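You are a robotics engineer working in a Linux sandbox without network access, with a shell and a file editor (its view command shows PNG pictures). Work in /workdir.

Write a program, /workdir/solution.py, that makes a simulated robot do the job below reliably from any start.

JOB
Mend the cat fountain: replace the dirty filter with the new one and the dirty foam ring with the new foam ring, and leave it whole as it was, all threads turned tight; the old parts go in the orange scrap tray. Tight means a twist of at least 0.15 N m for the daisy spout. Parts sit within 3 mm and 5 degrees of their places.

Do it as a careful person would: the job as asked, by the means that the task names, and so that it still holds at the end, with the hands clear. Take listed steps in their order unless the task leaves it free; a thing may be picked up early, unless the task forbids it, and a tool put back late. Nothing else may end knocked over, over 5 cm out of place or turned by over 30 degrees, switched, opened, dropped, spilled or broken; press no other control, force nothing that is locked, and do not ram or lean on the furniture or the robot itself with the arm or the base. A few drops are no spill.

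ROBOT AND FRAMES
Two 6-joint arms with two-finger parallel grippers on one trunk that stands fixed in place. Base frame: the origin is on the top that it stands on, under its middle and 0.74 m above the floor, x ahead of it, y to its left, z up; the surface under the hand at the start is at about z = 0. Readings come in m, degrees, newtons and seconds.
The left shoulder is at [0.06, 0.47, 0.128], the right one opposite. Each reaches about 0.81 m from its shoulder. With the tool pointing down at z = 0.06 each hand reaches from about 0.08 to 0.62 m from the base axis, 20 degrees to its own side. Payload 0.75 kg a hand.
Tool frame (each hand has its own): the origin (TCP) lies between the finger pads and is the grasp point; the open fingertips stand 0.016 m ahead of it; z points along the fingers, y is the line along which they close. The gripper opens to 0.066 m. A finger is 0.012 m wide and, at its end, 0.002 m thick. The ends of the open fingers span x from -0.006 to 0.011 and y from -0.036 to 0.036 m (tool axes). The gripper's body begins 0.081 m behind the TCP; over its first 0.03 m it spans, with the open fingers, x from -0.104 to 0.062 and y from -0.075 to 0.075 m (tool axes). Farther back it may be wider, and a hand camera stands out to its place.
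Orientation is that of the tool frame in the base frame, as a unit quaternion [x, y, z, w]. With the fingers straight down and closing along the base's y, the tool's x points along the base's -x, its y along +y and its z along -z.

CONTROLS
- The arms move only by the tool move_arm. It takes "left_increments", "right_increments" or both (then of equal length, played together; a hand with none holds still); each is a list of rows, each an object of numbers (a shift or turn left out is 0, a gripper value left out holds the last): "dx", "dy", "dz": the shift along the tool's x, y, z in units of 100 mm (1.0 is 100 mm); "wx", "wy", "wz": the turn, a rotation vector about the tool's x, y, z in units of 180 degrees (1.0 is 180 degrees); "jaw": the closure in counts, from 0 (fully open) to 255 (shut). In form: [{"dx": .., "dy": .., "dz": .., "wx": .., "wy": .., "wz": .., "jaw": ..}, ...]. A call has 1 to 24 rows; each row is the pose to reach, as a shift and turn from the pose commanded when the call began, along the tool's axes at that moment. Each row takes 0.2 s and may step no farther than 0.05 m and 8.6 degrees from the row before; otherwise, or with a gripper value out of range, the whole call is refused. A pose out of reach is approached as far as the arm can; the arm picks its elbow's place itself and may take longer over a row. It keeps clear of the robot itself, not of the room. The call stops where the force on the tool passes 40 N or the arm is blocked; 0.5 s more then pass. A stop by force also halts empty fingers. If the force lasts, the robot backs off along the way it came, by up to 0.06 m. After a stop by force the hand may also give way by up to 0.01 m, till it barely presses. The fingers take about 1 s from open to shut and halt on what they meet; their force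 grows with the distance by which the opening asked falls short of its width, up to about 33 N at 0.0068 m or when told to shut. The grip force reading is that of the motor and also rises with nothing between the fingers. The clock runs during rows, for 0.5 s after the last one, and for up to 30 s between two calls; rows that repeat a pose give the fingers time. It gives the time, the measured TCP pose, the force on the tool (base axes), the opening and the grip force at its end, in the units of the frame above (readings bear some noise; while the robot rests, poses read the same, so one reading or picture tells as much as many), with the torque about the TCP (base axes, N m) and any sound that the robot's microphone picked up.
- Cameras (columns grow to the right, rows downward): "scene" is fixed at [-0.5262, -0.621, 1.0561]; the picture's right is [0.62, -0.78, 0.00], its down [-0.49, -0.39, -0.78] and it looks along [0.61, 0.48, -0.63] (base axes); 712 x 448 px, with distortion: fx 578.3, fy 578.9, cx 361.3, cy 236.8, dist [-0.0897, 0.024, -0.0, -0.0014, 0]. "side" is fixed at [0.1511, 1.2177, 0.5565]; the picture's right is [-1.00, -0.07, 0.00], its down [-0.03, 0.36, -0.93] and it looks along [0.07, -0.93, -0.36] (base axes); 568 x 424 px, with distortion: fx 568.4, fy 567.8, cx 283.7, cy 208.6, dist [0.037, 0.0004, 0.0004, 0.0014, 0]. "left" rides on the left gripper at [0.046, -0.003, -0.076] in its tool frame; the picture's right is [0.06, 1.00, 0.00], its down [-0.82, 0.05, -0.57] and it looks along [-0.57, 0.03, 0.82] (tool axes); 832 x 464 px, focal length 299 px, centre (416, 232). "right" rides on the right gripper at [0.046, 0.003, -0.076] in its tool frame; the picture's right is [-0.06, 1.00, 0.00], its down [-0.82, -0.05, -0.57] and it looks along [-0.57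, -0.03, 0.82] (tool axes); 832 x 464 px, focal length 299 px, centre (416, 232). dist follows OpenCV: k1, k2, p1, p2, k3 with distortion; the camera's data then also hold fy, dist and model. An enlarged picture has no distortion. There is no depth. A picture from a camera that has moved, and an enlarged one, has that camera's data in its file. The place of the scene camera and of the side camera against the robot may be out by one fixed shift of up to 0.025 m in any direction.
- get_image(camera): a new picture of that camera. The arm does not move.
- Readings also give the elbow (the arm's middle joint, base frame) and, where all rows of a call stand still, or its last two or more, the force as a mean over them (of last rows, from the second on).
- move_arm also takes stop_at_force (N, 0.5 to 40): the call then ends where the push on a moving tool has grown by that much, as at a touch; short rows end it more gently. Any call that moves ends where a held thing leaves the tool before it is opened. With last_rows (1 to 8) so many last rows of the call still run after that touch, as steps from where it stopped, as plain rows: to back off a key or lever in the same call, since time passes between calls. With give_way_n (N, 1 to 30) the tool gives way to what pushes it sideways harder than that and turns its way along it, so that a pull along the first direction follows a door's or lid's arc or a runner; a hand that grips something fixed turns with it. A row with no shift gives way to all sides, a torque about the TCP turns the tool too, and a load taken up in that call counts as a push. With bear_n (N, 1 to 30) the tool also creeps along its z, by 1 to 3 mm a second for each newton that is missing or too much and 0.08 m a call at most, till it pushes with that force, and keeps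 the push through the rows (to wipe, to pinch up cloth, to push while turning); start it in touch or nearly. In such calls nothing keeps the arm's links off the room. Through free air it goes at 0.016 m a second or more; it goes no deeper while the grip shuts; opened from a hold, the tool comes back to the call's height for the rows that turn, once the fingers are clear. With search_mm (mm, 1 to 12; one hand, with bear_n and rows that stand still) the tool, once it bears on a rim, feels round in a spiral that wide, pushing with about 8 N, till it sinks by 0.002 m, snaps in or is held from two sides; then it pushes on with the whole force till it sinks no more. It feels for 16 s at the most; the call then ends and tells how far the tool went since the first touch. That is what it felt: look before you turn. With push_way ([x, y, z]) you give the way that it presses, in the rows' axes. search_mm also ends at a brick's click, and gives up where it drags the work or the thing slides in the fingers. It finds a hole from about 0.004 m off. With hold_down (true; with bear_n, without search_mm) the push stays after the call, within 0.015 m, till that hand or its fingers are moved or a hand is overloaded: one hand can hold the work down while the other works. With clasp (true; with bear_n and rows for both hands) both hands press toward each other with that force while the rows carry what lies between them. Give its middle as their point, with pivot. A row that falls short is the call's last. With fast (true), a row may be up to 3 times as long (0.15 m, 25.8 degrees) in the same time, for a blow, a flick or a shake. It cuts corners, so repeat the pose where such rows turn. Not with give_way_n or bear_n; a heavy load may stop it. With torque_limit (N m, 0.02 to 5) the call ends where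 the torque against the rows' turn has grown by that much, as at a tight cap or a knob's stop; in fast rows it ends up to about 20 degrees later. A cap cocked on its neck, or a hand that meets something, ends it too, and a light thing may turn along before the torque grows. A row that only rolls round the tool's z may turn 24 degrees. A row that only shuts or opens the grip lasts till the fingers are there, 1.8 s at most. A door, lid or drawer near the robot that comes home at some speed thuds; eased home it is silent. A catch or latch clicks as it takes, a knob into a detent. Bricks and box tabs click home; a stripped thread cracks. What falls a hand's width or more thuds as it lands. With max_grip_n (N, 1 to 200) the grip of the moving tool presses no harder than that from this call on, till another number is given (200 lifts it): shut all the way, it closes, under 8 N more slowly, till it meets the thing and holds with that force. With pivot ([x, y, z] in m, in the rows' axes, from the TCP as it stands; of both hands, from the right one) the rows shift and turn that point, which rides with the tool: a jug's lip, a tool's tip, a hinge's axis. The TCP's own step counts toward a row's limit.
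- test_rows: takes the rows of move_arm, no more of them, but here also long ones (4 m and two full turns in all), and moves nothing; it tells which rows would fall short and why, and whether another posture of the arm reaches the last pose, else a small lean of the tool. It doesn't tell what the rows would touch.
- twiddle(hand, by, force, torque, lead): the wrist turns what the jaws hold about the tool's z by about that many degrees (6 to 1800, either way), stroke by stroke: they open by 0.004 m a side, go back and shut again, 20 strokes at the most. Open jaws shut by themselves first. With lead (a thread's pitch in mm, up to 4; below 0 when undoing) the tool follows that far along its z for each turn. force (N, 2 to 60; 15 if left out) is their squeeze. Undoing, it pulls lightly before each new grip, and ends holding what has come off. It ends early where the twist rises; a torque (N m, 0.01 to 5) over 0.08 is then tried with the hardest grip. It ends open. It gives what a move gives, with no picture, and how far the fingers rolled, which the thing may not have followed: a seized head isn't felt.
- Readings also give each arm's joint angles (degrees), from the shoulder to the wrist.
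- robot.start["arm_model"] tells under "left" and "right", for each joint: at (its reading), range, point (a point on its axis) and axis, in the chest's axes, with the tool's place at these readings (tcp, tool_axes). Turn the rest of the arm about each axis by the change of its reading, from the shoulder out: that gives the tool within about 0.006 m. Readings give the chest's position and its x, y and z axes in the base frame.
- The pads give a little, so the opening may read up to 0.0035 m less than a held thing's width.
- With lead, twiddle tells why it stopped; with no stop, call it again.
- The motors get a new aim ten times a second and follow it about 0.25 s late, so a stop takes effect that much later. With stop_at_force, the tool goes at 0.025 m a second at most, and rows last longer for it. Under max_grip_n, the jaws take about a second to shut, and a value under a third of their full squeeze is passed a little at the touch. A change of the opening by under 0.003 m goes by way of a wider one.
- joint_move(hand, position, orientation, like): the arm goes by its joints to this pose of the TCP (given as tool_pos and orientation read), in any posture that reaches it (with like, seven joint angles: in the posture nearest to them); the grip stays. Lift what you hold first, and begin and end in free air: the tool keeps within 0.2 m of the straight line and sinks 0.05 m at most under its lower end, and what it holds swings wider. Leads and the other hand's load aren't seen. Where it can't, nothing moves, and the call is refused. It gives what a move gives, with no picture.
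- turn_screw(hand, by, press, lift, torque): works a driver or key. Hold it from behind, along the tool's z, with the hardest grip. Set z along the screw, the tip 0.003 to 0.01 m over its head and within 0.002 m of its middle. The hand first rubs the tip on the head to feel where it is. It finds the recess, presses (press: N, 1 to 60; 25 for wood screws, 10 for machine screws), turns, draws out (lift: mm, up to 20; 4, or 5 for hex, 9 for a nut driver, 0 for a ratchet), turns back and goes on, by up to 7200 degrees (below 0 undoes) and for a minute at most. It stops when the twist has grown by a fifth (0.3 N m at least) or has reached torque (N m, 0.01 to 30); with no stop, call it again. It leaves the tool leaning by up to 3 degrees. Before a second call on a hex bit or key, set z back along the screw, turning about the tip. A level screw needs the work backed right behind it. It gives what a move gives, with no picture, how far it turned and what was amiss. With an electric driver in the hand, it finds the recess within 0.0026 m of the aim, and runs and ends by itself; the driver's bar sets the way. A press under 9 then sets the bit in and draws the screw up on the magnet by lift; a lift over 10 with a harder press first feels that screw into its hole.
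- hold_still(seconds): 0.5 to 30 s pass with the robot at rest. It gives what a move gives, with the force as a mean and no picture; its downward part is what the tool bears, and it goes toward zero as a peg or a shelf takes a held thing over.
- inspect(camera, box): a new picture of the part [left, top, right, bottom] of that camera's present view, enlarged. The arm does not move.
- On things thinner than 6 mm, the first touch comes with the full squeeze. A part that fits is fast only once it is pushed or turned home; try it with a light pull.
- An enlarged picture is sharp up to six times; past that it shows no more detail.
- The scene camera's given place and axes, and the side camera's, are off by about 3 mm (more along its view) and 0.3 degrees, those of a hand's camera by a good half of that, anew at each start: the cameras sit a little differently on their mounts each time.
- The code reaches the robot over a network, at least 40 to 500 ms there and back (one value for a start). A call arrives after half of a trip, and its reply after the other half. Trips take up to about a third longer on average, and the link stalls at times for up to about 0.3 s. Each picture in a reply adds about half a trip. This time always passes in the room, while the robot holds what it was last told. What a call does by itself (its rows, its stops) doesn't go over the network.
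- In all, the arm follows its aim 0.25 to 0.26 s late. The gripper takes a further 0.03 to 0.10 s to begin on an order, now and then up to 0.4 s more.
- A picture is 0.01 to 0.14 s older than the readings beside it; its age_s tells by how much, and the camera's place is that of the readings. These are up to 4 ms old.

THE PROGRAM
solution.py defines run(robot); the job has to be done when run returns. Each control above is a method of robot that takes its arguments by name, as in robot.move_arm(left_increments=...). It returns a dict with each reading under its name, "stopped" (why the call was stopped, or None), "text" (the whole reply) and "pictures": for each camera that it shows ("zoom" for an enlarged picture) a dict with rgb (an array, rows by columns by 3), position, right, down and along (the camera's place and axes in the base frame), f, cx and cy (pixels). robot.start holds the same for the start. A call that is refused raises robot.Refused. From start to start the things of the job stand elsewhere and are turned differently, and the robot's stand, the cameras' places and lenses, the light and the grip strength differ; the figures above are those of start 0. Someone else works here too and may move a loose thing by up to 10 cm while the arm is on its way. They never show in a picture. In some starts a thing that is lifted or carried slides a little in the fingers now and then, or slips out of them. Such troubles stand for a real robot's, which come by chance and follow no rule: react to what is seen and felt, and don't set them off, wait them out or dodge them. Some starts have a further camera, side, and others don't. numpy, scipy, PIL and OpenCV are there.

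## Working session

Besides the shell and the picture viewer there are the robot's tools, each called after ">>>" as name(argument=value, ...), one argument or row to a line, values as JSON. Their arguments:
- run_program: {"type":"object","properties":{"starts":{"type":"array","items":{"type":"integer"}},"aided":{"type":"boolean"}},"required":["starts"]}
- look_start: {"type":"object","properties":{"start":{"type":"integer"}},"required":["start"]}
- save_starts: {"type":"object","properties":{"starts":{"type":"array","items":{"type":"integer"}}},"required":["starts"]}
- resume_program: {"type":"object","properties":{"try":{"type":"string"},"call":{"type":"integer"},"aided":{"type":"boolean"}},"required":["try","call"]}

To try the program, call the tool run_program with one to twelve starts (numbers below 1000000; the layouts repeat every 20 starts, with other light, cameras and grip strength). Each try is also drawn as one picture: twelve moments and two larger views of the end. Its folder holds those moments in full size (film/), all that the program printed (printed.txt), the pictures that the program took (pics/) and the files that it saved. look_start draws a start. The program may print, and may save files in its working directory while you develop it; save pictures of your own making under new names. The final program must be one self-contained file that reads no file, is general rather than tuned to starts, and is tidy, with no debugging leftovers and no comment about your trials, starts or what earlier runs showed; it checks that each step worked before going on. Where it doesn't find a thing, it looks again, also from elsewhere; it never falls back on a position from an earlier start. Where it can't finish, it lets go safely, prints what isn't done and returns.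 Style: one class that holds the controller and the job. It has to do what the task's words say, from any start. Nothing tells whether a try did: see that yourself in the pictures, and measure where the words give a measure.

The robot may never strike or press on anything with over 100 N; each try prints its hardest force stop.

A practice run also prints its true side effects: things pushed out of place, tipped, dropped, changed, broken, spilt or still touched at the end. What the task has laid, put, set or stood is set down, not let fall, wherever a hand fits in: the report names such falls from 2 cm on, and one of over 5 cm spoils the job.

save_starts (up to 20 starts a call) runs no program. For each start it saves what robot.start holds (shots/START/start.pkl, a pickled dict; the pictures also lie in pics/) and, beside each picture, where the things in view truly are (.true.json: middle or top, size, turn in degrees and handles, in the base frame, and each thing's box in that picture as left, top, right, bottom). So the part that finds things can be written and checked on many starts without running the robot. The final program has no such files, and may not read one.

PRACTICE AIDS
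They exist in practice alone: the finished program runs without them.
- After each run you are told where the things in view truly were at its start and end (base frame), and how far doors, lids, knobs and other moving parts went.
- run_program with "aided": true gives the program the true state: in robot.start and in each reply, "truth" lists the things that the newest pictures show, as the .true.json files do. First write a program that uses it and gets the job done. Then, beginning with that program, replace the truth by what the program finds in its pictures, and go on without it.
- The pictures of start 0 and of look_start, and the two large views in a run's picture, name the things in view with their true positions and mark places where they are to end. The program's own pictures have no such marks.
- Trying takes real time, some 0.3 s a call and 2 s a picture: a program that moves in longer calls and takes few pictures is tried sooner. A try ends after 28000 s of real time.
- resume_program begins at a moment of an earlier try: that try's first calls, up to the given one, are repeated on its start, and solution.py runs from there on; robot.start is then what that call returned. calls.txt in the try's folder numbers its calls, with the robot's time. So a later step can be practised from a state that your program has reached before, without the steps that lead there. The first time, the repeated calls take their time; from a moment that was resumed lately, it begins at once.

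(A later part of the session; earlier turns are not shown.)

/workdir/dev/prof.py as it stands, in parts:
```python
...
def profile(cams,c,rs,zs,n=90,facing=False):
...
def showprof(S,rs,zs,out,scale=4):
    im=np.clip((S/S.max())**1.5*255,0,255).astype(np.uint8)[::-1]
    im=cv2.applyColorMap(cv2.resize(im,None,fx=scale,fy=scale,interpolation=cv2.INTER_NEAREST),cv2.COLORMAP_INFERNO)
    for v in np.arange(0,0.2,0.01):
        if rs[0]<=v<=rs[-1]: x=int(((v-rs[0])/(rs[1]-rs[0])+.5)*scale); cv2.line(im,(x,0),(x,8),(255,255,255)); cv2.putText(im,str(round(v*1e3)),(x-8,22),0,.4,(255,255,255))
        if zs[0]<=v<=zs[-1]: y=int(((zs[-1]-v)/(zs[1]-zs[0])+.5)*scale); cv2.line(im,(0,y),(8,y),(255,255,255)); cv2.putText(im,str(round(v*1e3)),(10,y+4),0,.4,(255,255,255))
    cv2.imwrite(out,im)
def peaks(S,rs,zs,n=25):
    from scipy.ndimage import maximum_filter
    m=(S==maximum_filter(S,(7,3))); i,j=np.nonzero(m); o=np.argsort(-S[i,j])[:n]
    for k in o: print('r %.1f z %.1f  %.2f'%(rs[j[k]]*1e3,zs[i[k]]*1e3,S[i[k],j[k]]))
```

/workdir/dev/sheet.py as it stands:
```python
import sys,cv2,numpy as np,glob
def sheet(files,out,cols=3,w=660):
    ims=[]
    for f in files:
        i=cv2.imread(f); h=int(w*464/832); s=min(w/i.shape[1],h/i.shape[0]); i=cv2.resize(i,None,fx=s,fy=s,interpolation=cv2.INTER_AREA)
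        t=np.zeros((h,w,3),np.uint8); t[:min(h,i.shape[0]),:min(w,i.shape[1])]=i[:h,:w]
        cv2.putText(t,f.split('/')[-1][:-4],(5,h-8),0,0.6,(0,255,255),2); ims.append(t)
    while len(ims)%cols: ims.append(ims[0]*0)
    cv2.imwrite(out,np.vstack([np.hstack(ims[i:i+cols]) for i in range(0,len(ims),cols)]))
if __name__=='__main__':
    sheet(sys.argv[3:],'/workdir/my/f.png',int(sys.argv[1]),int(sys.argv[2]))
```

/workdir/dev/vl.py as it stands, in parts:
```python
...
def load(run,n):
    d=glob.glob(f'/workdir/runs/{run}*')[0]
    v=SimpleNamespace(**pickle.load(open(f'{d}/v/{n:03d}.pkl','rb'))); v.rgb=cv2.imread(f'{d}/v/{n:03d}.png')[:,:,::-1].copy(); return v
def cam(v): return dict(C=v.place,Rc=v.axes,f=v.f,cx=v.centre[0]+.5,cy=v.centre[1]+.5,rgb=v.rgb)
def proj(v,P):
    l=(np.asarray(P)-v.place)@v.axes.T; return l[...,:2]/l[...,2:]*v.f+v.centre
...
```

View /workdir/start0/pics/000_scene.png

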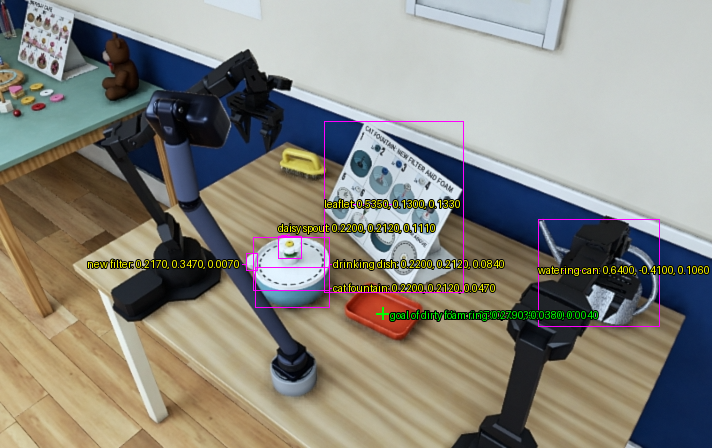

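```bash
cd /workdir; ls; ls runs; ls shots | head -50; ls shots/0 shots/0/*; cat dev/x1.py dev/x10.py dev/x11.py; cat dev/prof.py
```

```text
dev
my
pics
runs
shots
solution.py
start0
002_start1
003_start3
004_start11
004_start19
004_start26
004_start6
005_start3
006_start3
006_start30
007_start3
008_start3
009_start3
010_start3
011_start3
012_start3
013_start3
014_start3
015_start0
015_start1
015_start12
015_start13
015_start16
015_start17
015_start5
015_start8
015_start9
016_start3
017_start1
017_start12
017_start3
0
1
10
11
12
13
14
15
16
17
18
19
2
3
4
5
6
7
8
9
shots/0/start.pkl

shots/0:
pics
start.pkl

shots/0/pics:
000_left.json
000_left.png
000_left.true.json
000_right.json
000_right.png
000_right.true.json
000_scene.json
000_scene.png
000_scene.true.json
000_side.json
000_side.png
000_side.true.json
def run(robot):
    s=Dbg(robot); c=np.array(s.truths['cat fountain']['centre'])[:2]
    s.park('right'); s.park('left'); h='left'
    e=s.calibrate(h,c+[0.01,-0.01]); a=s.arms[h]
    log('cal',e,len(a.sightings),a.offsets/DEG,a.mount_error[:3]*1e3,a.mount_error[3:]/DEG,a.fountain,c)
    c=a.fountain; R=s.downward(s.bearing(h,c))
    s.move(h,np.r_[c,0.175],R); s.settle(h,np.r_[c,0.175],R); s.look(h)
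    s.move(h,np.r_[c,0.138],R,step=0.01); s.settle(h,np.r_[c,0.138],R); s.look(h)
    s.checkpoint()
    s.zoom('side',np.r_[c,0.11],0.06,'a')
    for k in range(6):
        r=s.call('twiddle',hand=h,by=-180,force=20,lead=-2); s.look(h); s.tell('daisy spout','cat fountain','drinking dish')
        s.checkpoint()
        if s.gap(h)<0.058: break
    s.zoom('side',np.r_[c,0.11],0.06,'b')
def run(robot):
    s=Dbg(robot); h='left'; s.park('right'); s.park('left'); arm=s.arms[h]; rng=np.random.default_rng(1)
    cmd=[None]
    def send(qs,**kw):
        place,tool=s.chain(h,cmd[0])[:2]; rows=[]
        for q in qs:
            a=s.chain(h,q); rows.append(dict(zip(("dx","dy","dz","wx","wy","wz"),np.r_[tool.T@(a[0]-place)*10,s.turn_of(tool.T@a[1])/np.pi].tolist()),**kw))
        s.call('move_arm',left_increments=rows); cmd[0]=qs[-1]
    def err(goal):
        d=s.joints(h)-goal; e=s.chain(h,s.joints(h))[0]-s.chain(h,goal)[0]; return '%s %s'%((e*1e3).round(1),(d/DEG).round(2))
    cmd[0]=s.joints(h)+arm.slack
    for k in range(18):
        a=rng.uniform(-70,10)*DEG; r=rng.uniform(0.27,0.48); p=np.r_[arm.shoulder+r*s.heading(a),rng.uniform(0.2,0.24)]; R=s.downward(a)
        path=s.plan(h,p+[0,0,0.03],R,swing=True); 
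        for part in np.array_split(np.array(path),1+len(path)//24): send(list(part))
        goal=s.joints_for(h,p,R); send(s.plan(h,p,R,step=0.015)); mode=k%3; log('@',k,'mode',mode,'r %.2f'%r,'raw',err(goal))
        bias=np.zeros(6)
        for it in range(3):
            e=goal-s.joints(h)
            if mode==0:
                lead=np.clip(e/(0.06*DEG),-1,1)*PLAY; send([goal+lead]*3+[goal])
            elif mode==1:
                if it: bias+=e
                send([goal+bias+PLAY*A*(-1)**i for i,A in enumerate(np.linspace(1.6,0.5,10)) for _ in range(2)]+[goal+bias])
            else:
                if it: bias+=e
                send([goal+bias+PLAY*A*(-1)**i for i,A in enumerate(np.linspace(2.5,0.5,12))]+[goal+bias])
            log('@    it',err(goal))
        send([cmd[0]]*8,jaw=100*(k%2)); log('@    hold',err(goal))
def run(robot):
    s=Dbg(robot); h='left'; s.park('right'); s.park('left'); arm=s.arms[h]; rng=np.random.default_rng(1)
    p=np.array([0.3,0.3,0.2])
    for k,y in enumerate((0,90)):
        s.settle(h,p,s.downward(-y*DEG),swing=True)
        for cam in('side','scene'):
            if cam in robot.start['pictures']:
                z=s.zoom(cam,p+[0,0,0.05],0.11,f'{cam}{k}'); import pickle; pickle.dump((z,s.pose(h)),open(f'zz{cam}{k}.pkl','wb'))
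    for k in range(8):
        a=rng.uniform(-60,-10)*DEG; r=[0.3,0.46][k//4]; p=np.r_[arm.shoulder+r*s.heading(a),0.24]; R=s.downward(a)
        n=s.ncall; s.settle(h,p,R,swing=True); log('@',k,'r',r,'calls',s.ncall-n,'err',((s.pose(h)[0]-p)*1e3).round(1),'bias',(arm.bias/DEG).round(2))
        sway=[0,1.2,1.8,2.4][k%4]; out=[]
        for dz in(0.008,0.016,0.04,0.065,0.05,0.02,0.0):
            g=p-[0,0,dz]; goal=s.joints_for(h,g,R); q0=arm.command-arm.bias; n=int(np.ceil(np.linalg.norm(s.chain(h,q0)[0]-g)/0.003))
            z0=s.chain(h,q0)[0][2]; path=[s.joints_for(h,np.r_[p[:2],z0+(g[2]-z0)*(i+1)/n],R) for i in range(n)]
            s.follow(h,path,sway=sway); e=(s.pose(h)[0]-g)*1e3; out.append('(%.1f %.1f %.1f)'%(e[:2]@s.heading(a),e[:2]@s.heading(a+np.pi/2),e[2]))
        log('@   sway',sway,*out)
from an import *
from scipy.ndimage import map_coordinates, gaussian_filter
def proj(cam,P):
    Y=(P-cam['C'])@cam['Rc'].T
    return Y[...,:2]/Y[...,2:]*cam['f']+[cam['cx']-.5,cam['cy']-.5]
def profile(cams,c,rs,zs,n=90,facing=False):
    a=np.arange(n)*2*np.pi/n; tot=0
    r,z,A=np.meshgrid(rs,zs,a)
    P=np.stack([c[0]+r*np.cos(A),c[1]+r*np.sin(A),z],-1); T=np.stack([-np.sin(A),np.cos(A),0*A],-1)
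    for cam in cams:
        im=cam['rgb'].astype(np.float32); u=proj(cam,P); t=proj(cam,P+1e-4*T)-u; t/=np.linalg.norm(t,axis=-1,keepdims=True)+1e-12
        nx,ny=t[...,1],-t[...,0]; s=0
        for ch in range(3):
            gx=gaussian_filter(im[...,ch],0.7,order=(0,1)); gy=gaussian_filter(im[...,ch],0.7,order=(1,0))
            co=[u[...,1],u[...,0]]; X=map_coordinates(gx,co,order=1); Y=map_coordinates(gy,co,order=1)
            s=s+np.maximum(0,abs(X*nx+Y*ny)-2*abs(X*ny-Y*nx))
        tot=tot+(np.minimum(s/3,12)**0.7).mean(-1)
    return tot/len(cams)
def showprof(S,rs,zs,out,scale=4):
    im=np.clip((S/S.max())**1.5*255,0,255).astype(np.uint8)[::-1]
    im=cv2.applyColorMap(cv2.resize(im,None,fx=scale,fy=scale,interpolation=cv2.INTER_NEAREST),cv2.COLORMAP_INFERNO)
    for v in np.arange(0,0.2,0.01):
        if rs[0]<=v<=rs[-1]: x=int(((v-rs[0])/(rs[1]-rs[0])+.5)*scale); cv2.line(im,(x,0),(x,8),(255,255,255)); cv2.putText(im,str(round(v*1e3)),(x-8,22),0,.4,(255,255,255))
        if zs[0]<=v<=zs[-1]: y=int(((zs[-1]-v)/(zs[1]-zs[0])+.5)*scale); cv2.line(im,(0,y),(8,y),(255,255,255)); cv2.putText(im,str(round(v*1e3)),(10,y+4),0,.4,(255,255,255))
    cv2.imwrite(out,im)
def peaks(S,rs,zs,n=25):
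    from scipy.ndimage import maximum_filter
    m=(S==maximum_filter(S,(7,3))); i,j=np.nonzero(m); o=np.argsort(-S[i,j])[:n]
    for k in o: print('r %.1f z %.1f  %.2f'%(rs[j[k]]*1e3,zs[i[k]]*1e3,S[i[k],j[k]]))
```

```bash
cd /workdir; f=""; for s in 0 5 9 13 16 17; do f="$f $(ls runs/015_start$s/v/*.png | tail -4 | head -1)"; done; echo $f; python3 dev/sheet.py 2 832 $f
```

```text
runs/015_start0/v/090.png runs/015_start5/v/101.png runs/015_start9/v/098.png runs/015_start13/v/060.png runs/015_start16/v/094.png runs/015_start17/v/095.png
```

View /workdir/my/f.png

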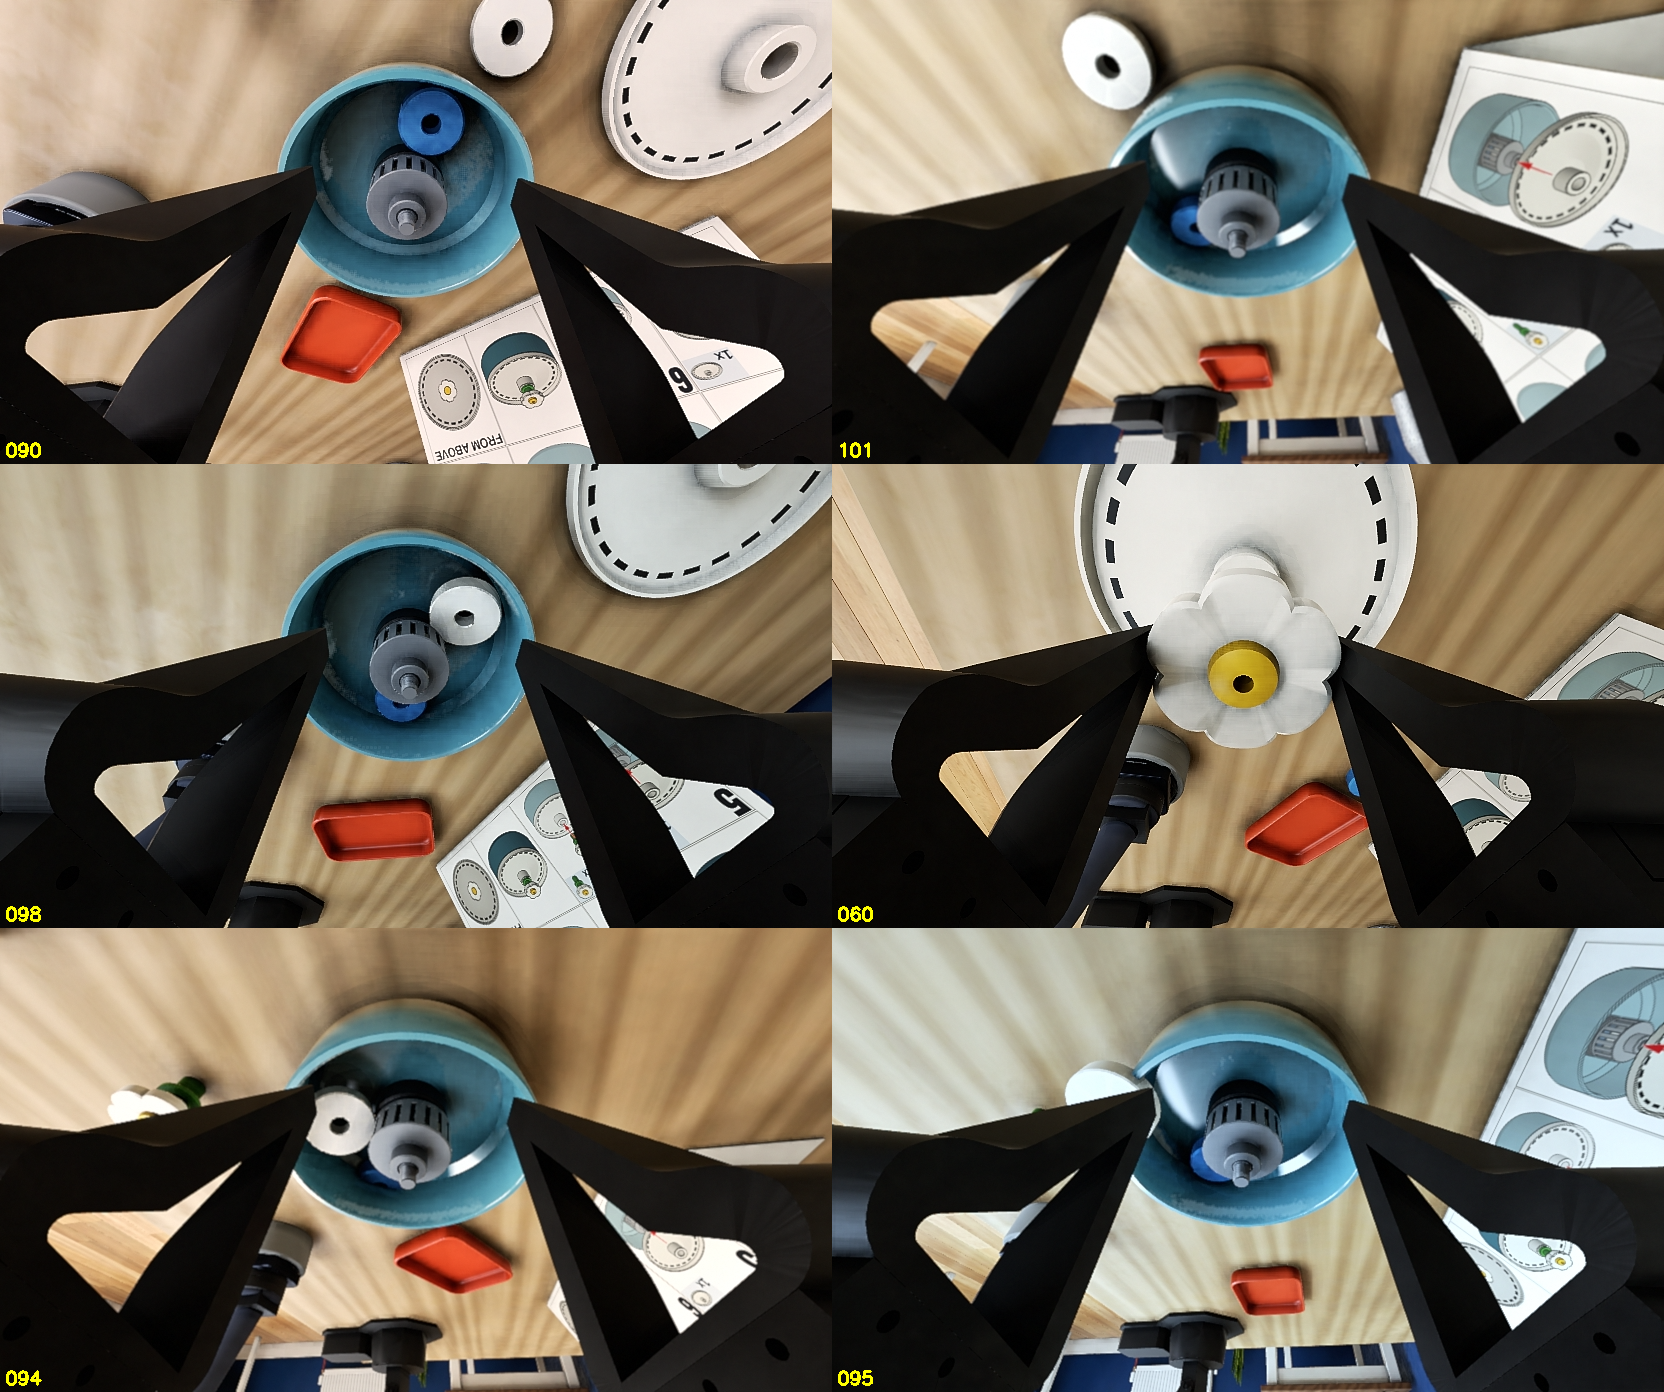

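```bash
cd /workdir; cat > dev/c1.py <<'E'
import pickle,cv2,numpy as np,json
ims=[]
for s in range(20):
    st=pickle.load(open(f'shots/{s}/start.pkl','rb')); p=st['pictures']['scene']
    X,Y=np.meshgrid(np.arange(0.85,-0.35,-0.004),np.arange(0.85,-0.85,-0.004),indexing='ij')
    P=np.stack([X,Y,0*X],-1)-p['position']; l=P@np.array([p['right'],p['down'],p['along']]).T
    x,y=l[...,0]/l[...,2],l[...,1]/l[...,2]; d=p.get('dist',[0]*5); r2=x*x+y*y; k=1+d[0]*r2+d[1]*r2*r2
    im=cv2.remap(p['rgb'][:,:,::-1].copy(),(x*k*p['f']+p['cx']).astype('f4'),(y*k*p.get('fy',p['f'])+p['cy']).astype('f4'),cv2.INTER_LINEAR)
    f=lambda x,y:(int((0.85-y)/0.004),int((0.85-x)/0.004))
    cv2.rectangle(im,f(0.5,0.6),f(0,-0.6),(0,255,0),1)
    for yy in(0.47,-0.47): cv2.circle(im,f(0.06,yy),int(0.54/0.004),(255,0,255),1)
    cv2.putText(im,str(s),(5,20),0,0.7,(0,255,255),2); ims.append(im)
cv2.imwrite('my/f.png',np.vstack([np.hstack(ims[i:i+4]) for i in range(0,20,4)]))
E
python3 dev/c1.py
```

```text
(no output)
```

View /workdir/my/f.png

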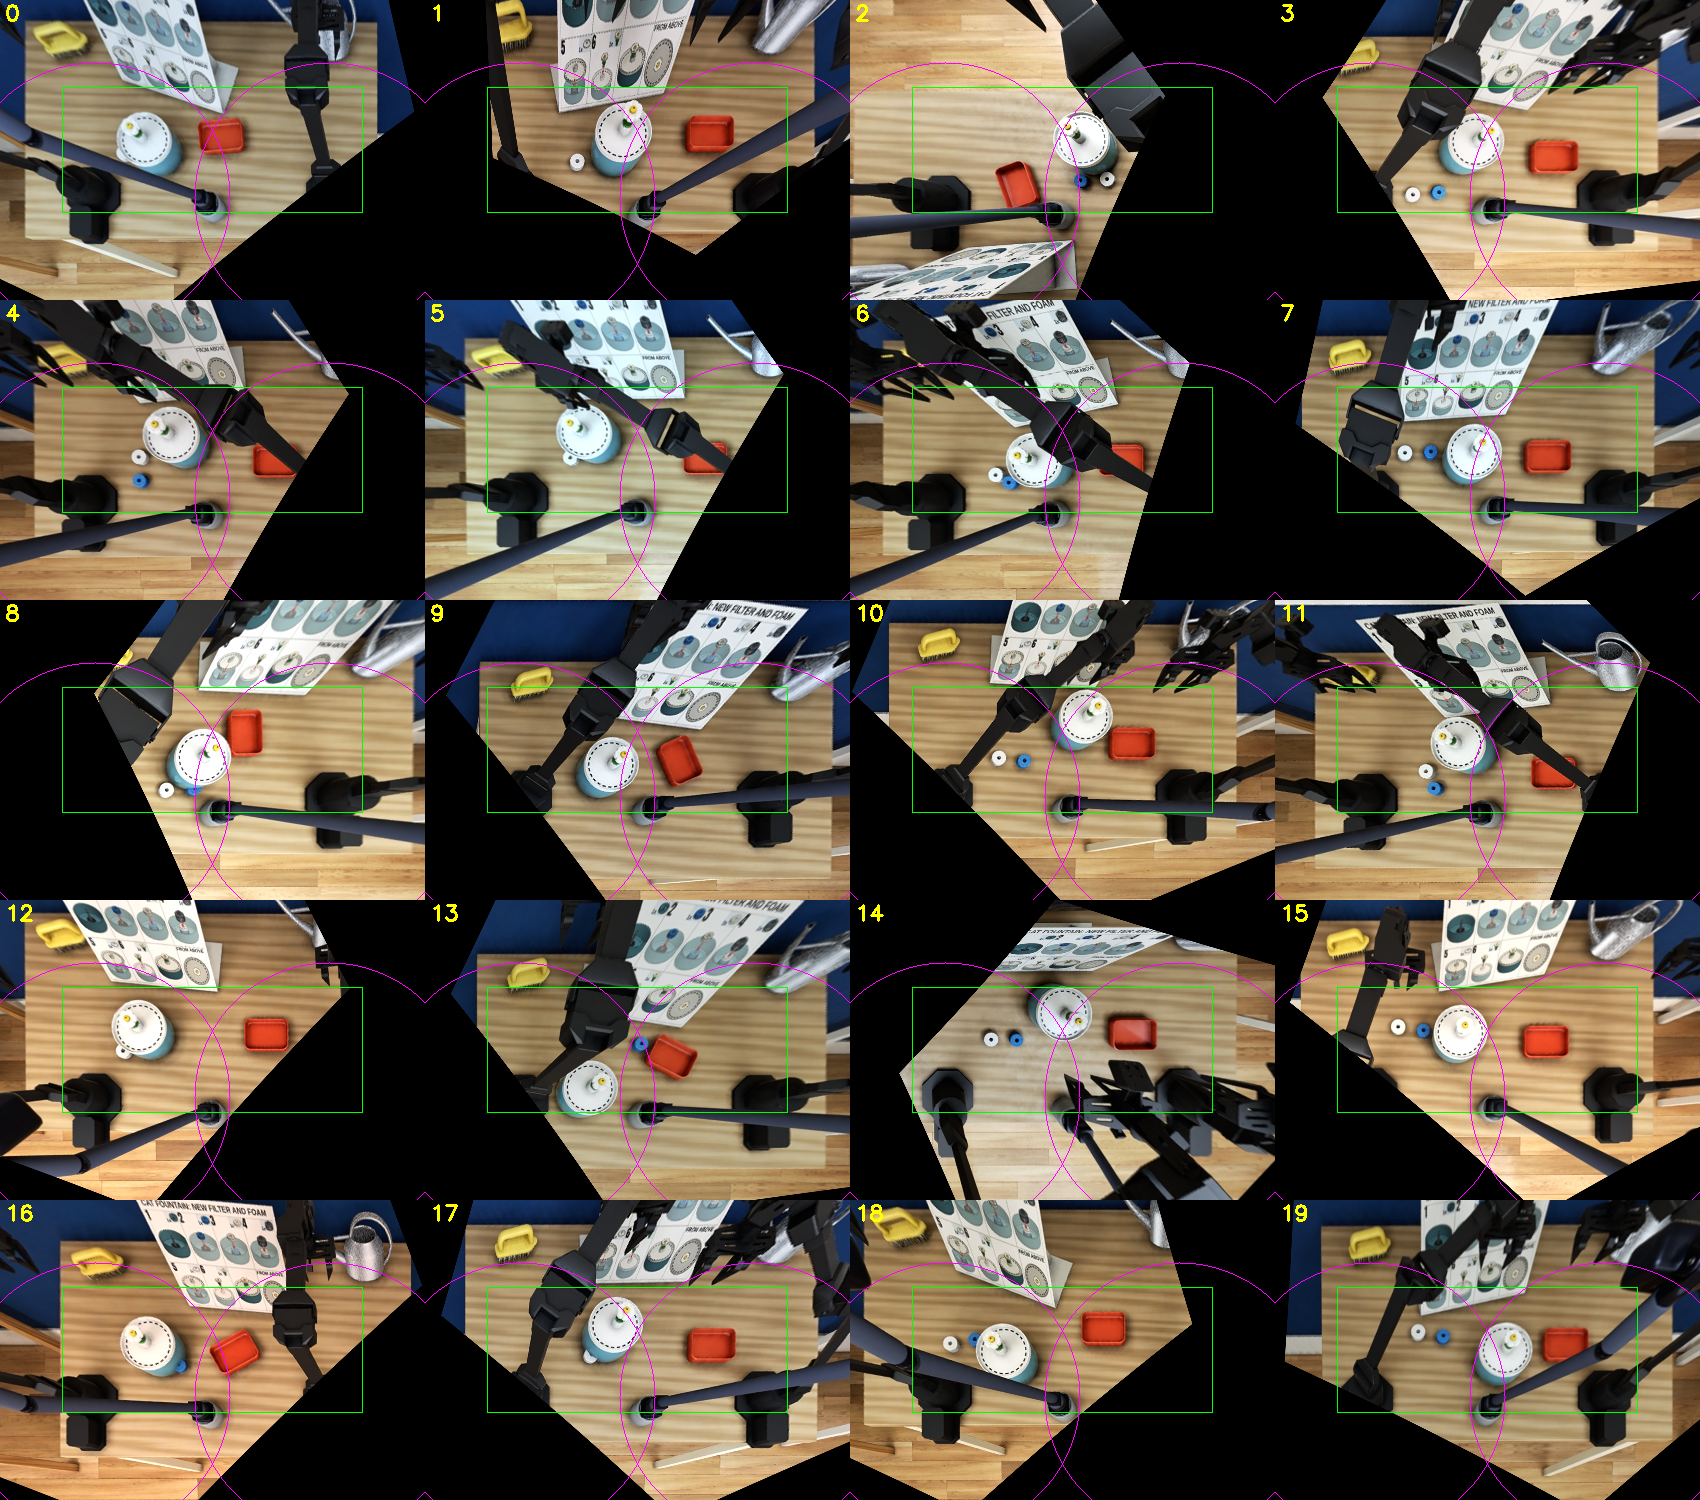

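```bash
cd /workdir; ls runs/008_start3/v runs/009_start3/v runs/012_start3/v | grep png | tr '\n' ' '; cat > dev/c2.py <<'E'
import sys,glob,cv2,numpy as np
fs=sorted(glob.glob('/workdir/runs/009_start3/v/*.png'))+sorted(glob.glob('/workdir/runs/012_start3/v/*.png'))
ims=[]
for f in fs:
    i=cv2.imread(f)[:330,216:616]; i=cv2.resize(i,(200,165),interpolation=cv2.INTER_AREA); cv2.putText(i,f.split('/')[3][1:3]+':'+f[-7:-4],(2,160),0,0.5,(0,255,255),1); ims.append(i)
print(len(ims))
while len(ims)%9: ims.append(ims[0]*0)
cv2.imwrite('/workdir/my/f.png',np.vstack([np.hstack(ims[i:i+9]) for i in range(0,len(ims),9)]))
E
python3 dev/c2.py
```

```text
105.png 107.png 109.png 112.png 115.png 118.png 121.png 129.png 131.png 139.png 142.png 145.png 148.png 151.png 154.png 164.png 168.png 170.png 179.png 182.png 186.png 189.png 192.png 195.png 200.png 202.png 204.png 214.png 217.png 221.png 224.png 227.png 230.png 235.png 237.png 239.png 249.png 252.png 256.png 259.png 262.png 265.png 244.png 247.png 251.png 256.png 260.png 262.png 268.png 270.png 274.png 277.png 281.png 284.png 286.png 292.png 294.png 298.png 301.png 305.png 309.png 311.png 317.png 319.png 323.png 326.png 330.png 334.png 336.png 342.png 344.png 348.png 351.png 354.png 359.png 361.png 368.png 62
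```

View /workdir/my/f.png

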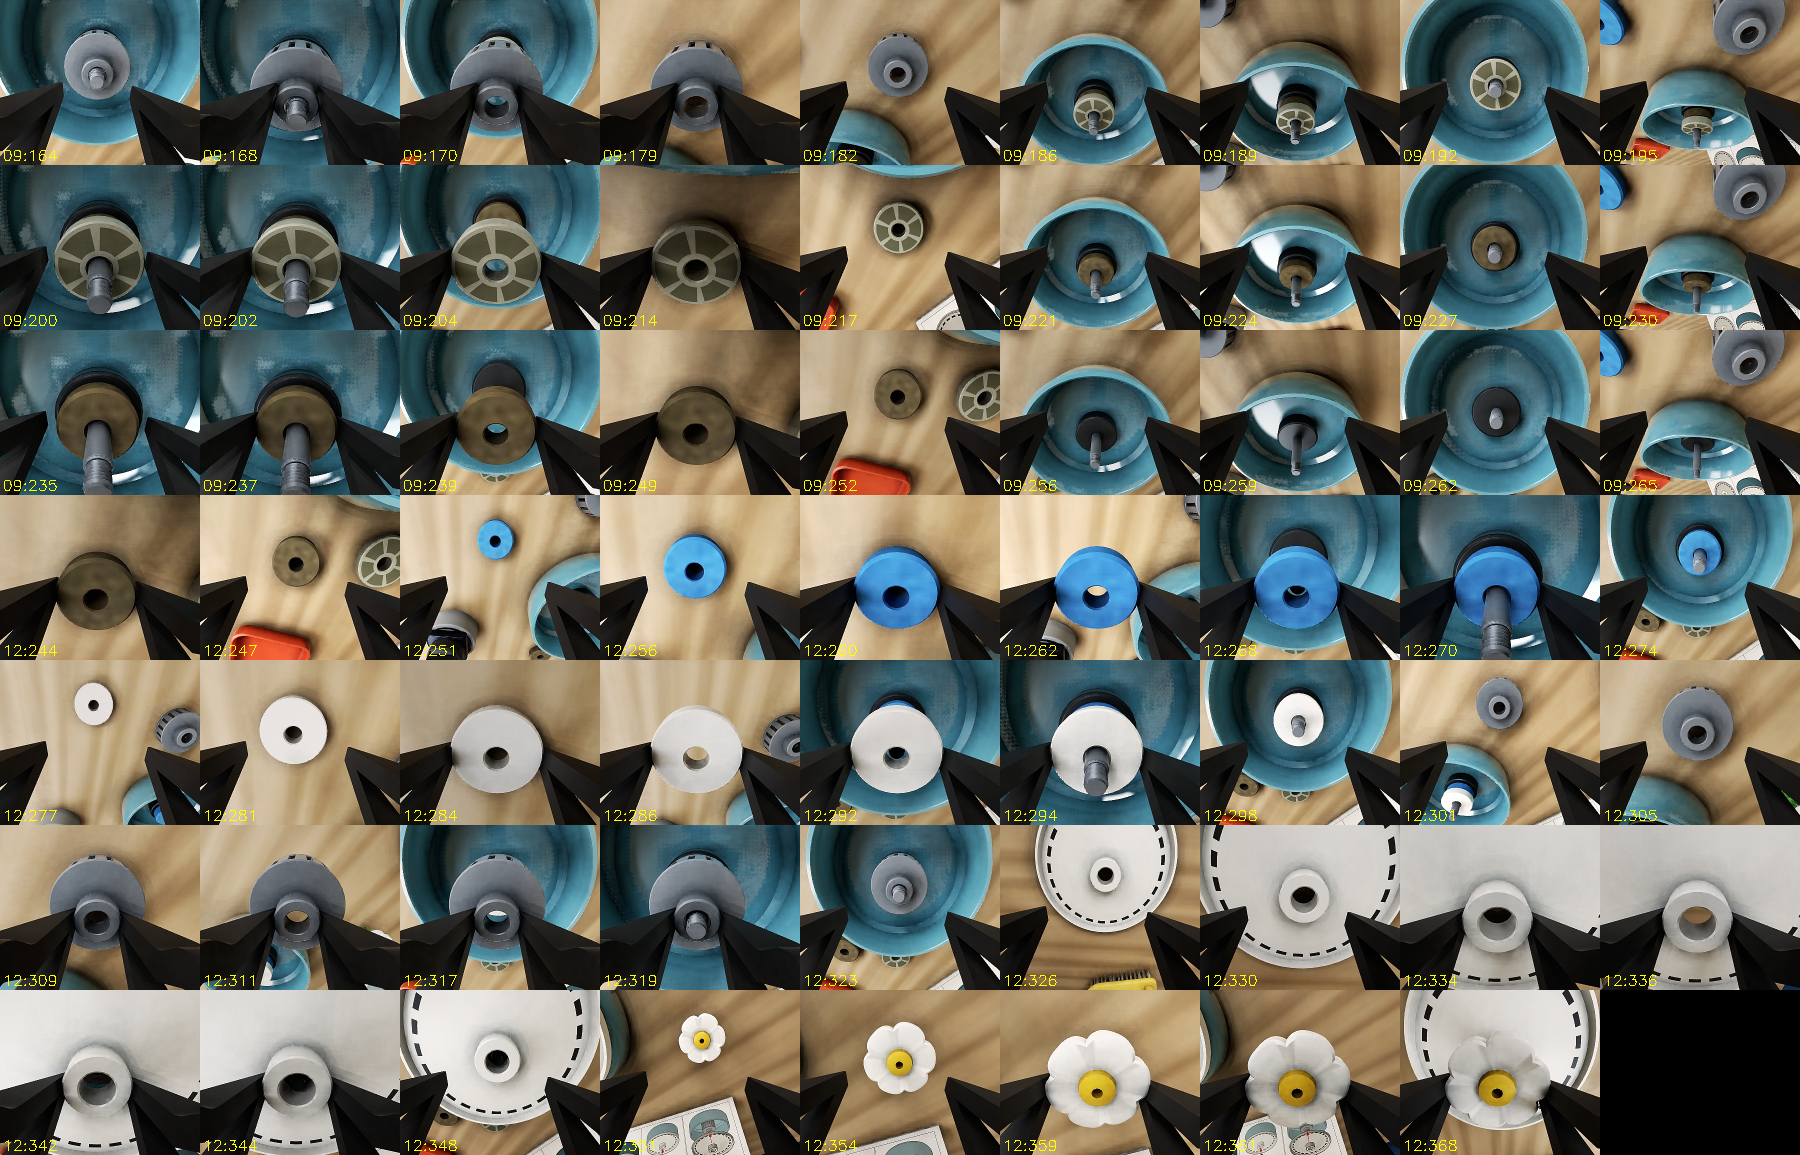

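```bash
cd /workdir; cat > dev/c3.py <<'E'
import sys,glob,cv2,numpy as np
fs=['009_start3/v/204','012_start3/v/262','012_start3/v/292','012_start3/v/317','012_start3/v/361','012_start3/v/336']
ims=[cv2.resize(cv2.imread(f'/workdir/runs/{f}.png')[50:330,276:556],None,fx=2,fy=2,interpolation=cv2.INTER_CUBIC) for f in fs]
cv2.imwrite('/workdir/my/f.png',np.vstack([np.hstack(ims[i:i+3]) for i in range(0,len(ims),3)]))
E
python3 dev/c3.py
```

```text
(no output)
```

View /workdir/my/f.png

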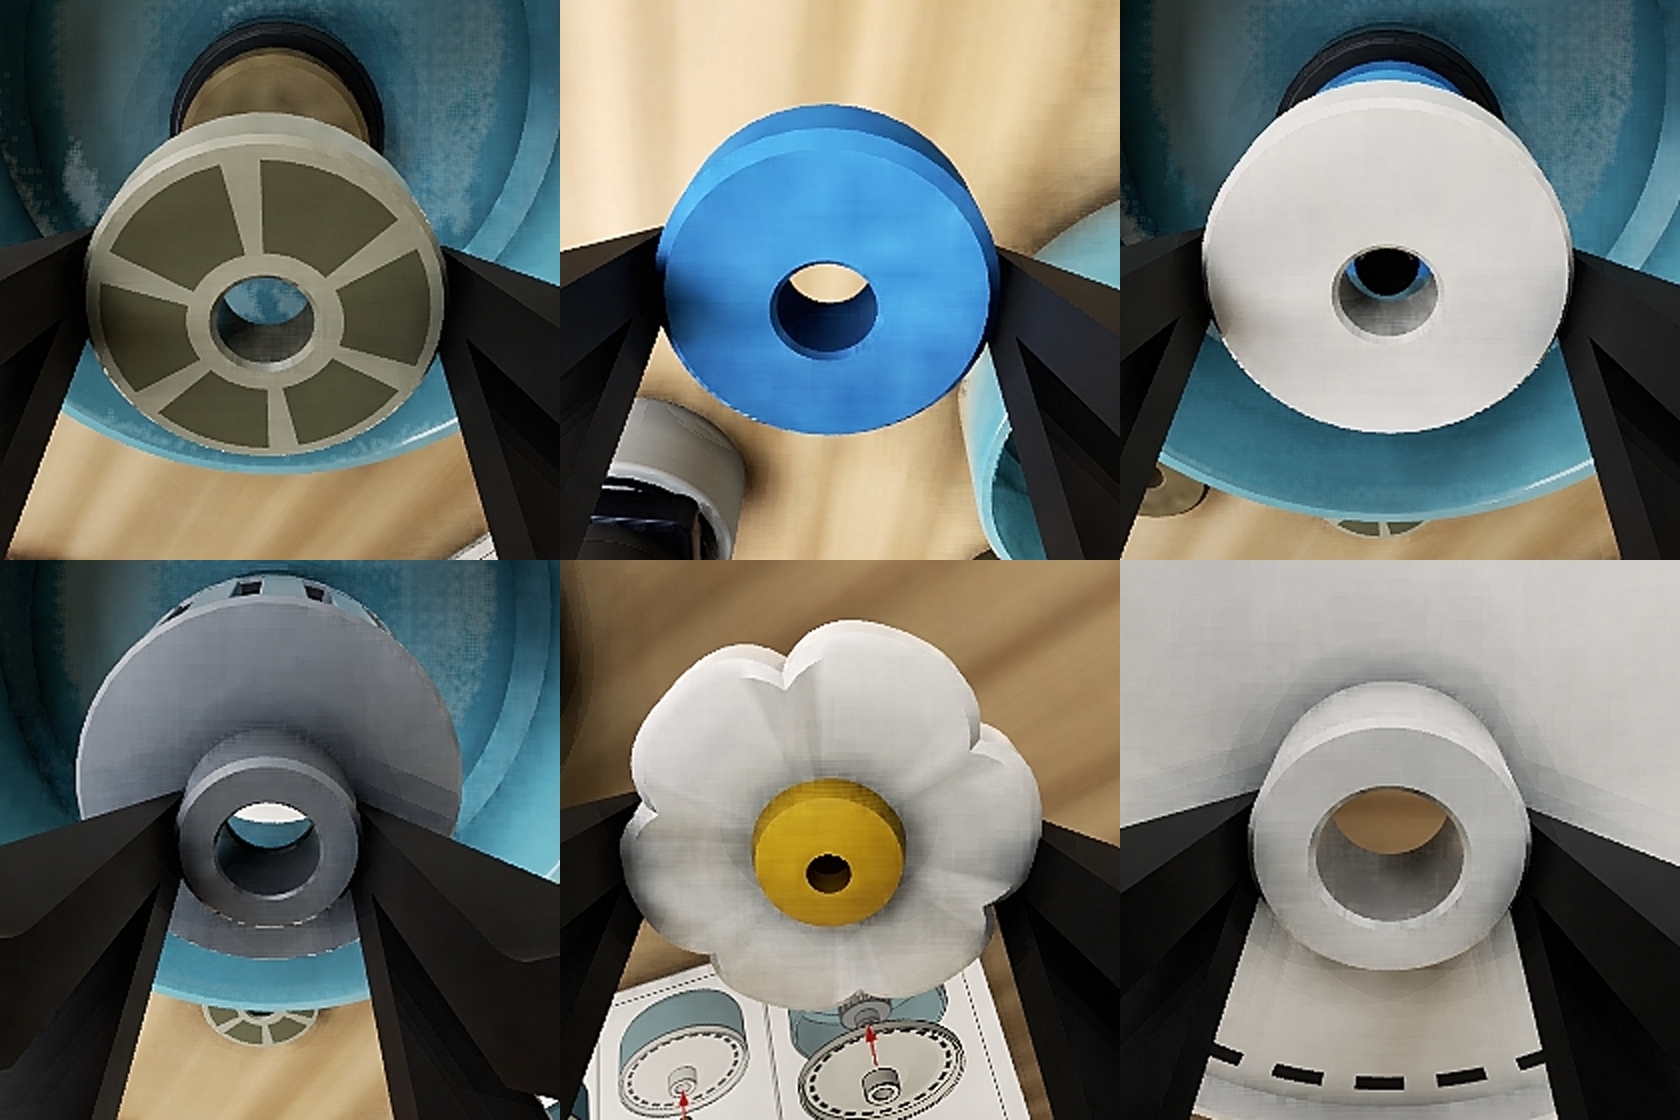

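```bash
cd /workdir; cat > dev/c4.py <<'E'
from vl import *
ims=[]
for run,n in(('012',251),('012',311)):
    v=load(run,n); im=cv2.resize(v.rgb[:,:,::-1],None,fx=2,fy=2); im=(255*(im/255.)**0.6).astype(np.uint8); g=v.gap; print(g)
    for s in(-1,1):
        st=[(0.016,-.006,.006,.002),(0.0,-.011,.011,.008),(-.025,-.019,.019,.017),(-.05,-.027,.027,.025)]
        P=np.array([[[x,s*(g/2+t*k),z] for x,k in((a,0),(b,0),(b,1),(a,1))] for z,a,b,t in st])
        u=proj(v,v.tcp+P@v.tool.T)*2+.5
        for q in u: cv2.polylines(im,[q.astype(int)],True,(0,0,255),1)
        for q in u.transpose(1,0,2): cv2.polylines(im,[q.astype(int)],False,(0,255,0),1)
    ims.append(im[250:])
cv2.imwrite('/workdir/my/f.png',np.vstack(ims))
E
cd dev; python3 c4.py
```

```text
0.0662
0.027
```

View /workdir/my/f.png

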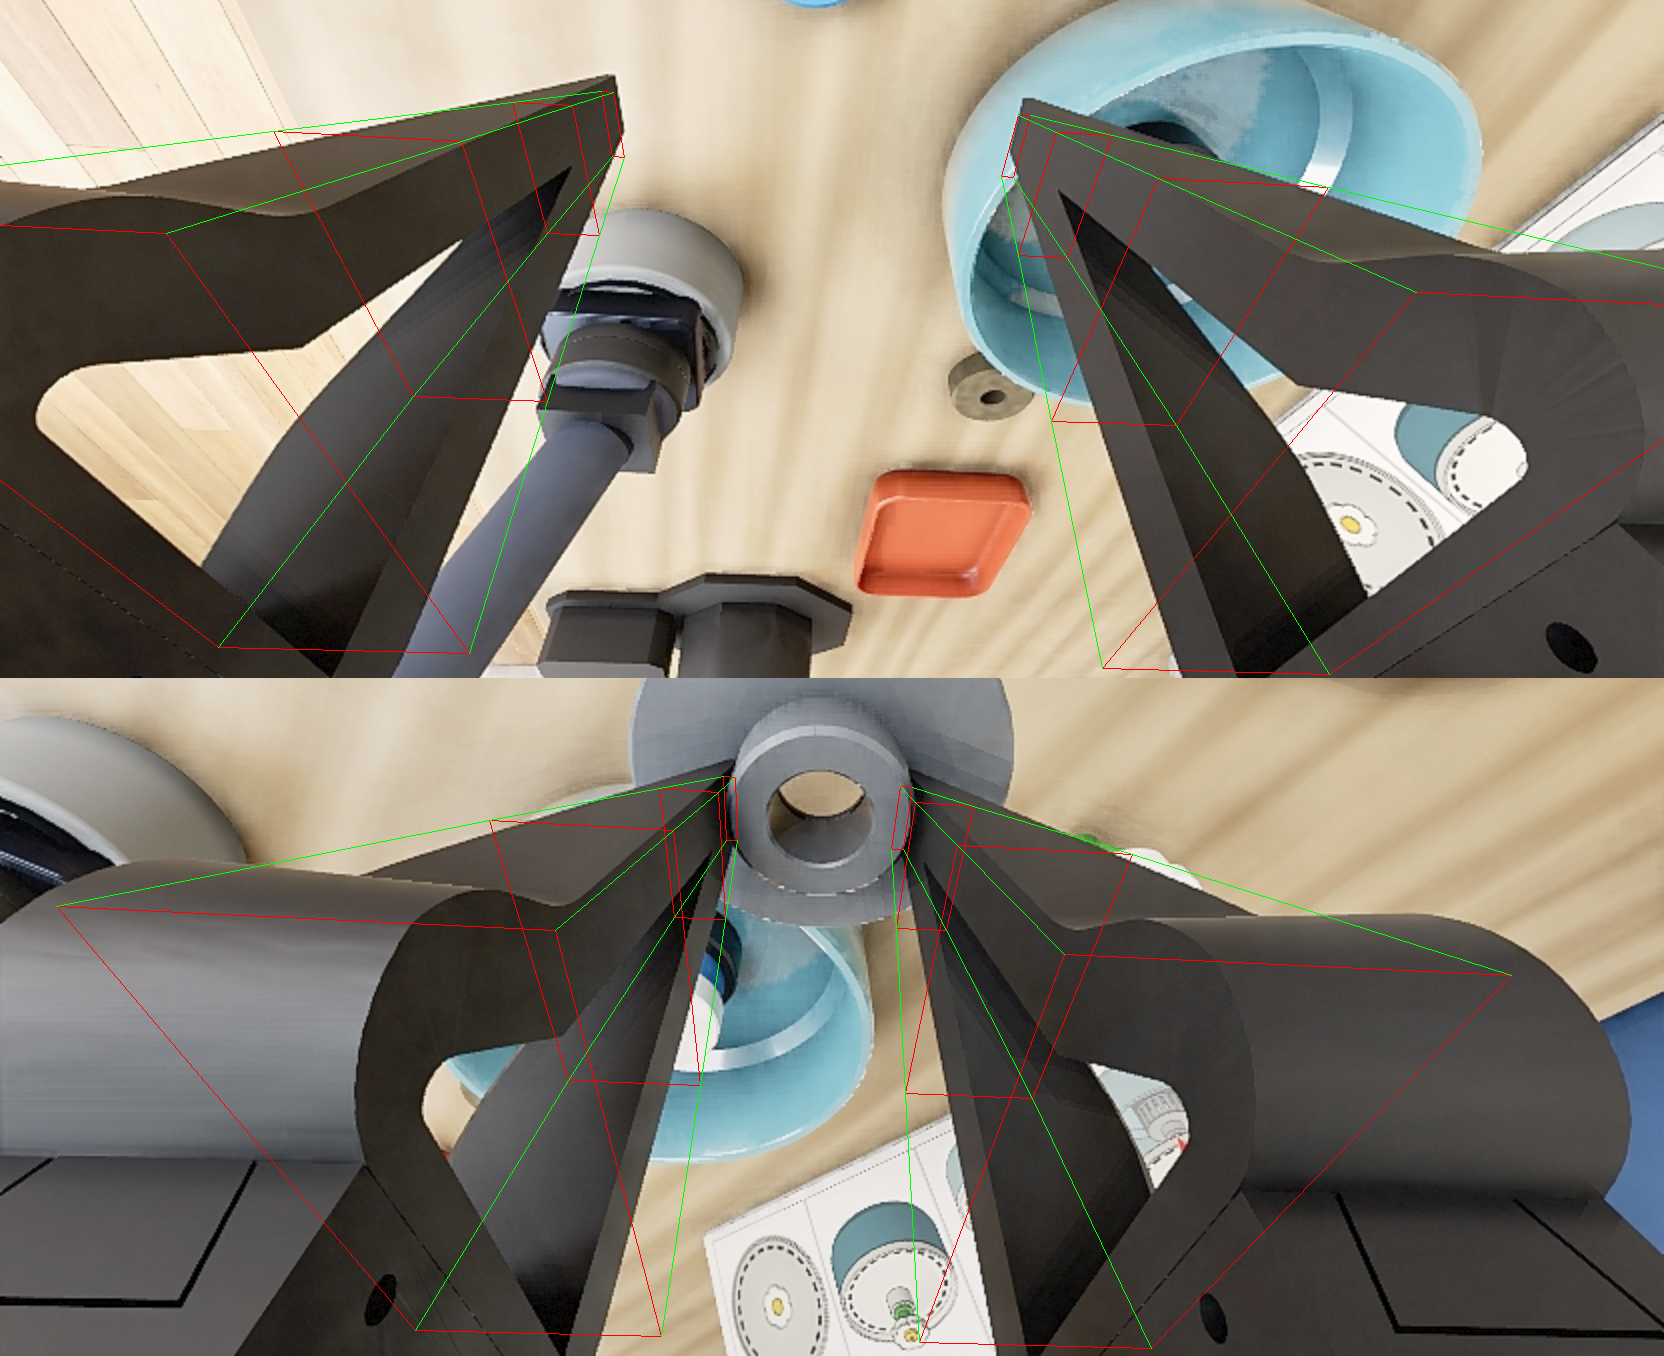

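```bash
cd /workdir/dev; cat > c5.py <<'E'
from vl import *
from prof import profile, showprof, peaks
import pickle
from scipy.optimize import minimize
def best(views,c,circ):
    f=lambda x:-sum(profile([cam(v) for v in views],x*1e-3,np.array([r]),np.array([z]),180)[0,0] for r,z in circ)
    g=[(f(np.array(c)*1e3+[a,b]),a,b) for a in range(-4,5,2) for b in range(-4,5,2)]; _,a,b=min(g); x0=np.array(c)*1e3+[a,b]
    return minimize(f,x0,method='Nelder-Mead',options=dict(xatol=.03,initial_simplex=[x0,x0+[1,0],x0+[0,1]])).x*1e-3
ck=pickle.load(open(sorted(glob.glob('/workdir/runs/009_start3/ck*'))[0],'rb')); c=ck['arms']['left'].fountain; print(c)
V=[load('009',n) for n in(256,259,262,265,221,224,227)]
c=best(V,c,[(0.0944,0.0695),(0.0908,0.07)]); print(c, best(V,c,[(0.0047,0.094)]))
rs=np.arange(0.065,0.102,0.0002); zs=np.arange(0,0.076,0.0004); S=profile([cam(v) for v in V],c,rs,zs); showprof(S,rs,zs,'/workdir/my/a.png',3); peaks(S,rs,zs,10)
V=[load('008',n) for n in(139,142,145,148,151,154)]+[load('009',164)]
c=best(V,c,[(0.0312,0.064),(0.0136,0.077)]); print(c)
rs=np.arange(0.003,0.04,0.0002); zs=np.arange(0.024,0.1,0.0004); S=profile([cam(v) for v in V],c,rs,zs); showprof(S,rs,zs,'/workdir/my/b.png',3); peaks(S,rs,zs,14)
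cv2.imwrite('/workdir/my/f.png',np.hstack([cv2.imread(f'/workdir/my/{k}.png')[:570] for k in'ab']))
E
time python3 c5.py
```

```text
[0.2365 0.0986]
[0.2365 0.0989] [0.2364 0.0989]
r 90.6 z 69.6  3.39
r 94.2 z 69.6  3.36
r 91.4 z 72.0  2.76
r 91.0 z 72.4  2.74
r 79.8 z 7.6  2.69
r 92.6 z 71.6  2.61
r 87.8 z 15.6  2.60
r 92.6 z 67.2  2.26
r 87.2 z 72.8  2.22
r 93.0 z 10.4  2.13
[0.2362 0.099 ]
r 31.2 z 64.0  3.37
r 4.8 z 94.4  2.82
r 14.0 z 77.6  2.65
r 8.2 z 78.4  2.47
r 7.0 z 77.2  2.14
r 6.6 z 79.2  2.04
r 6.2 z 76.4  1.92
r 13.2 z 80.0  1.84
r 12.6 z 76.8  1.71
r 6.0 z 90.8  1.65
r 13.6 z 64.8  1.52
r 31.4 z 35.2  1.51
r 32.2 z 36.8  1.50
r 30.2 z 33.2  1.35
real	1m53.758s
user	1m42.301s
sys	0m11.171s
```

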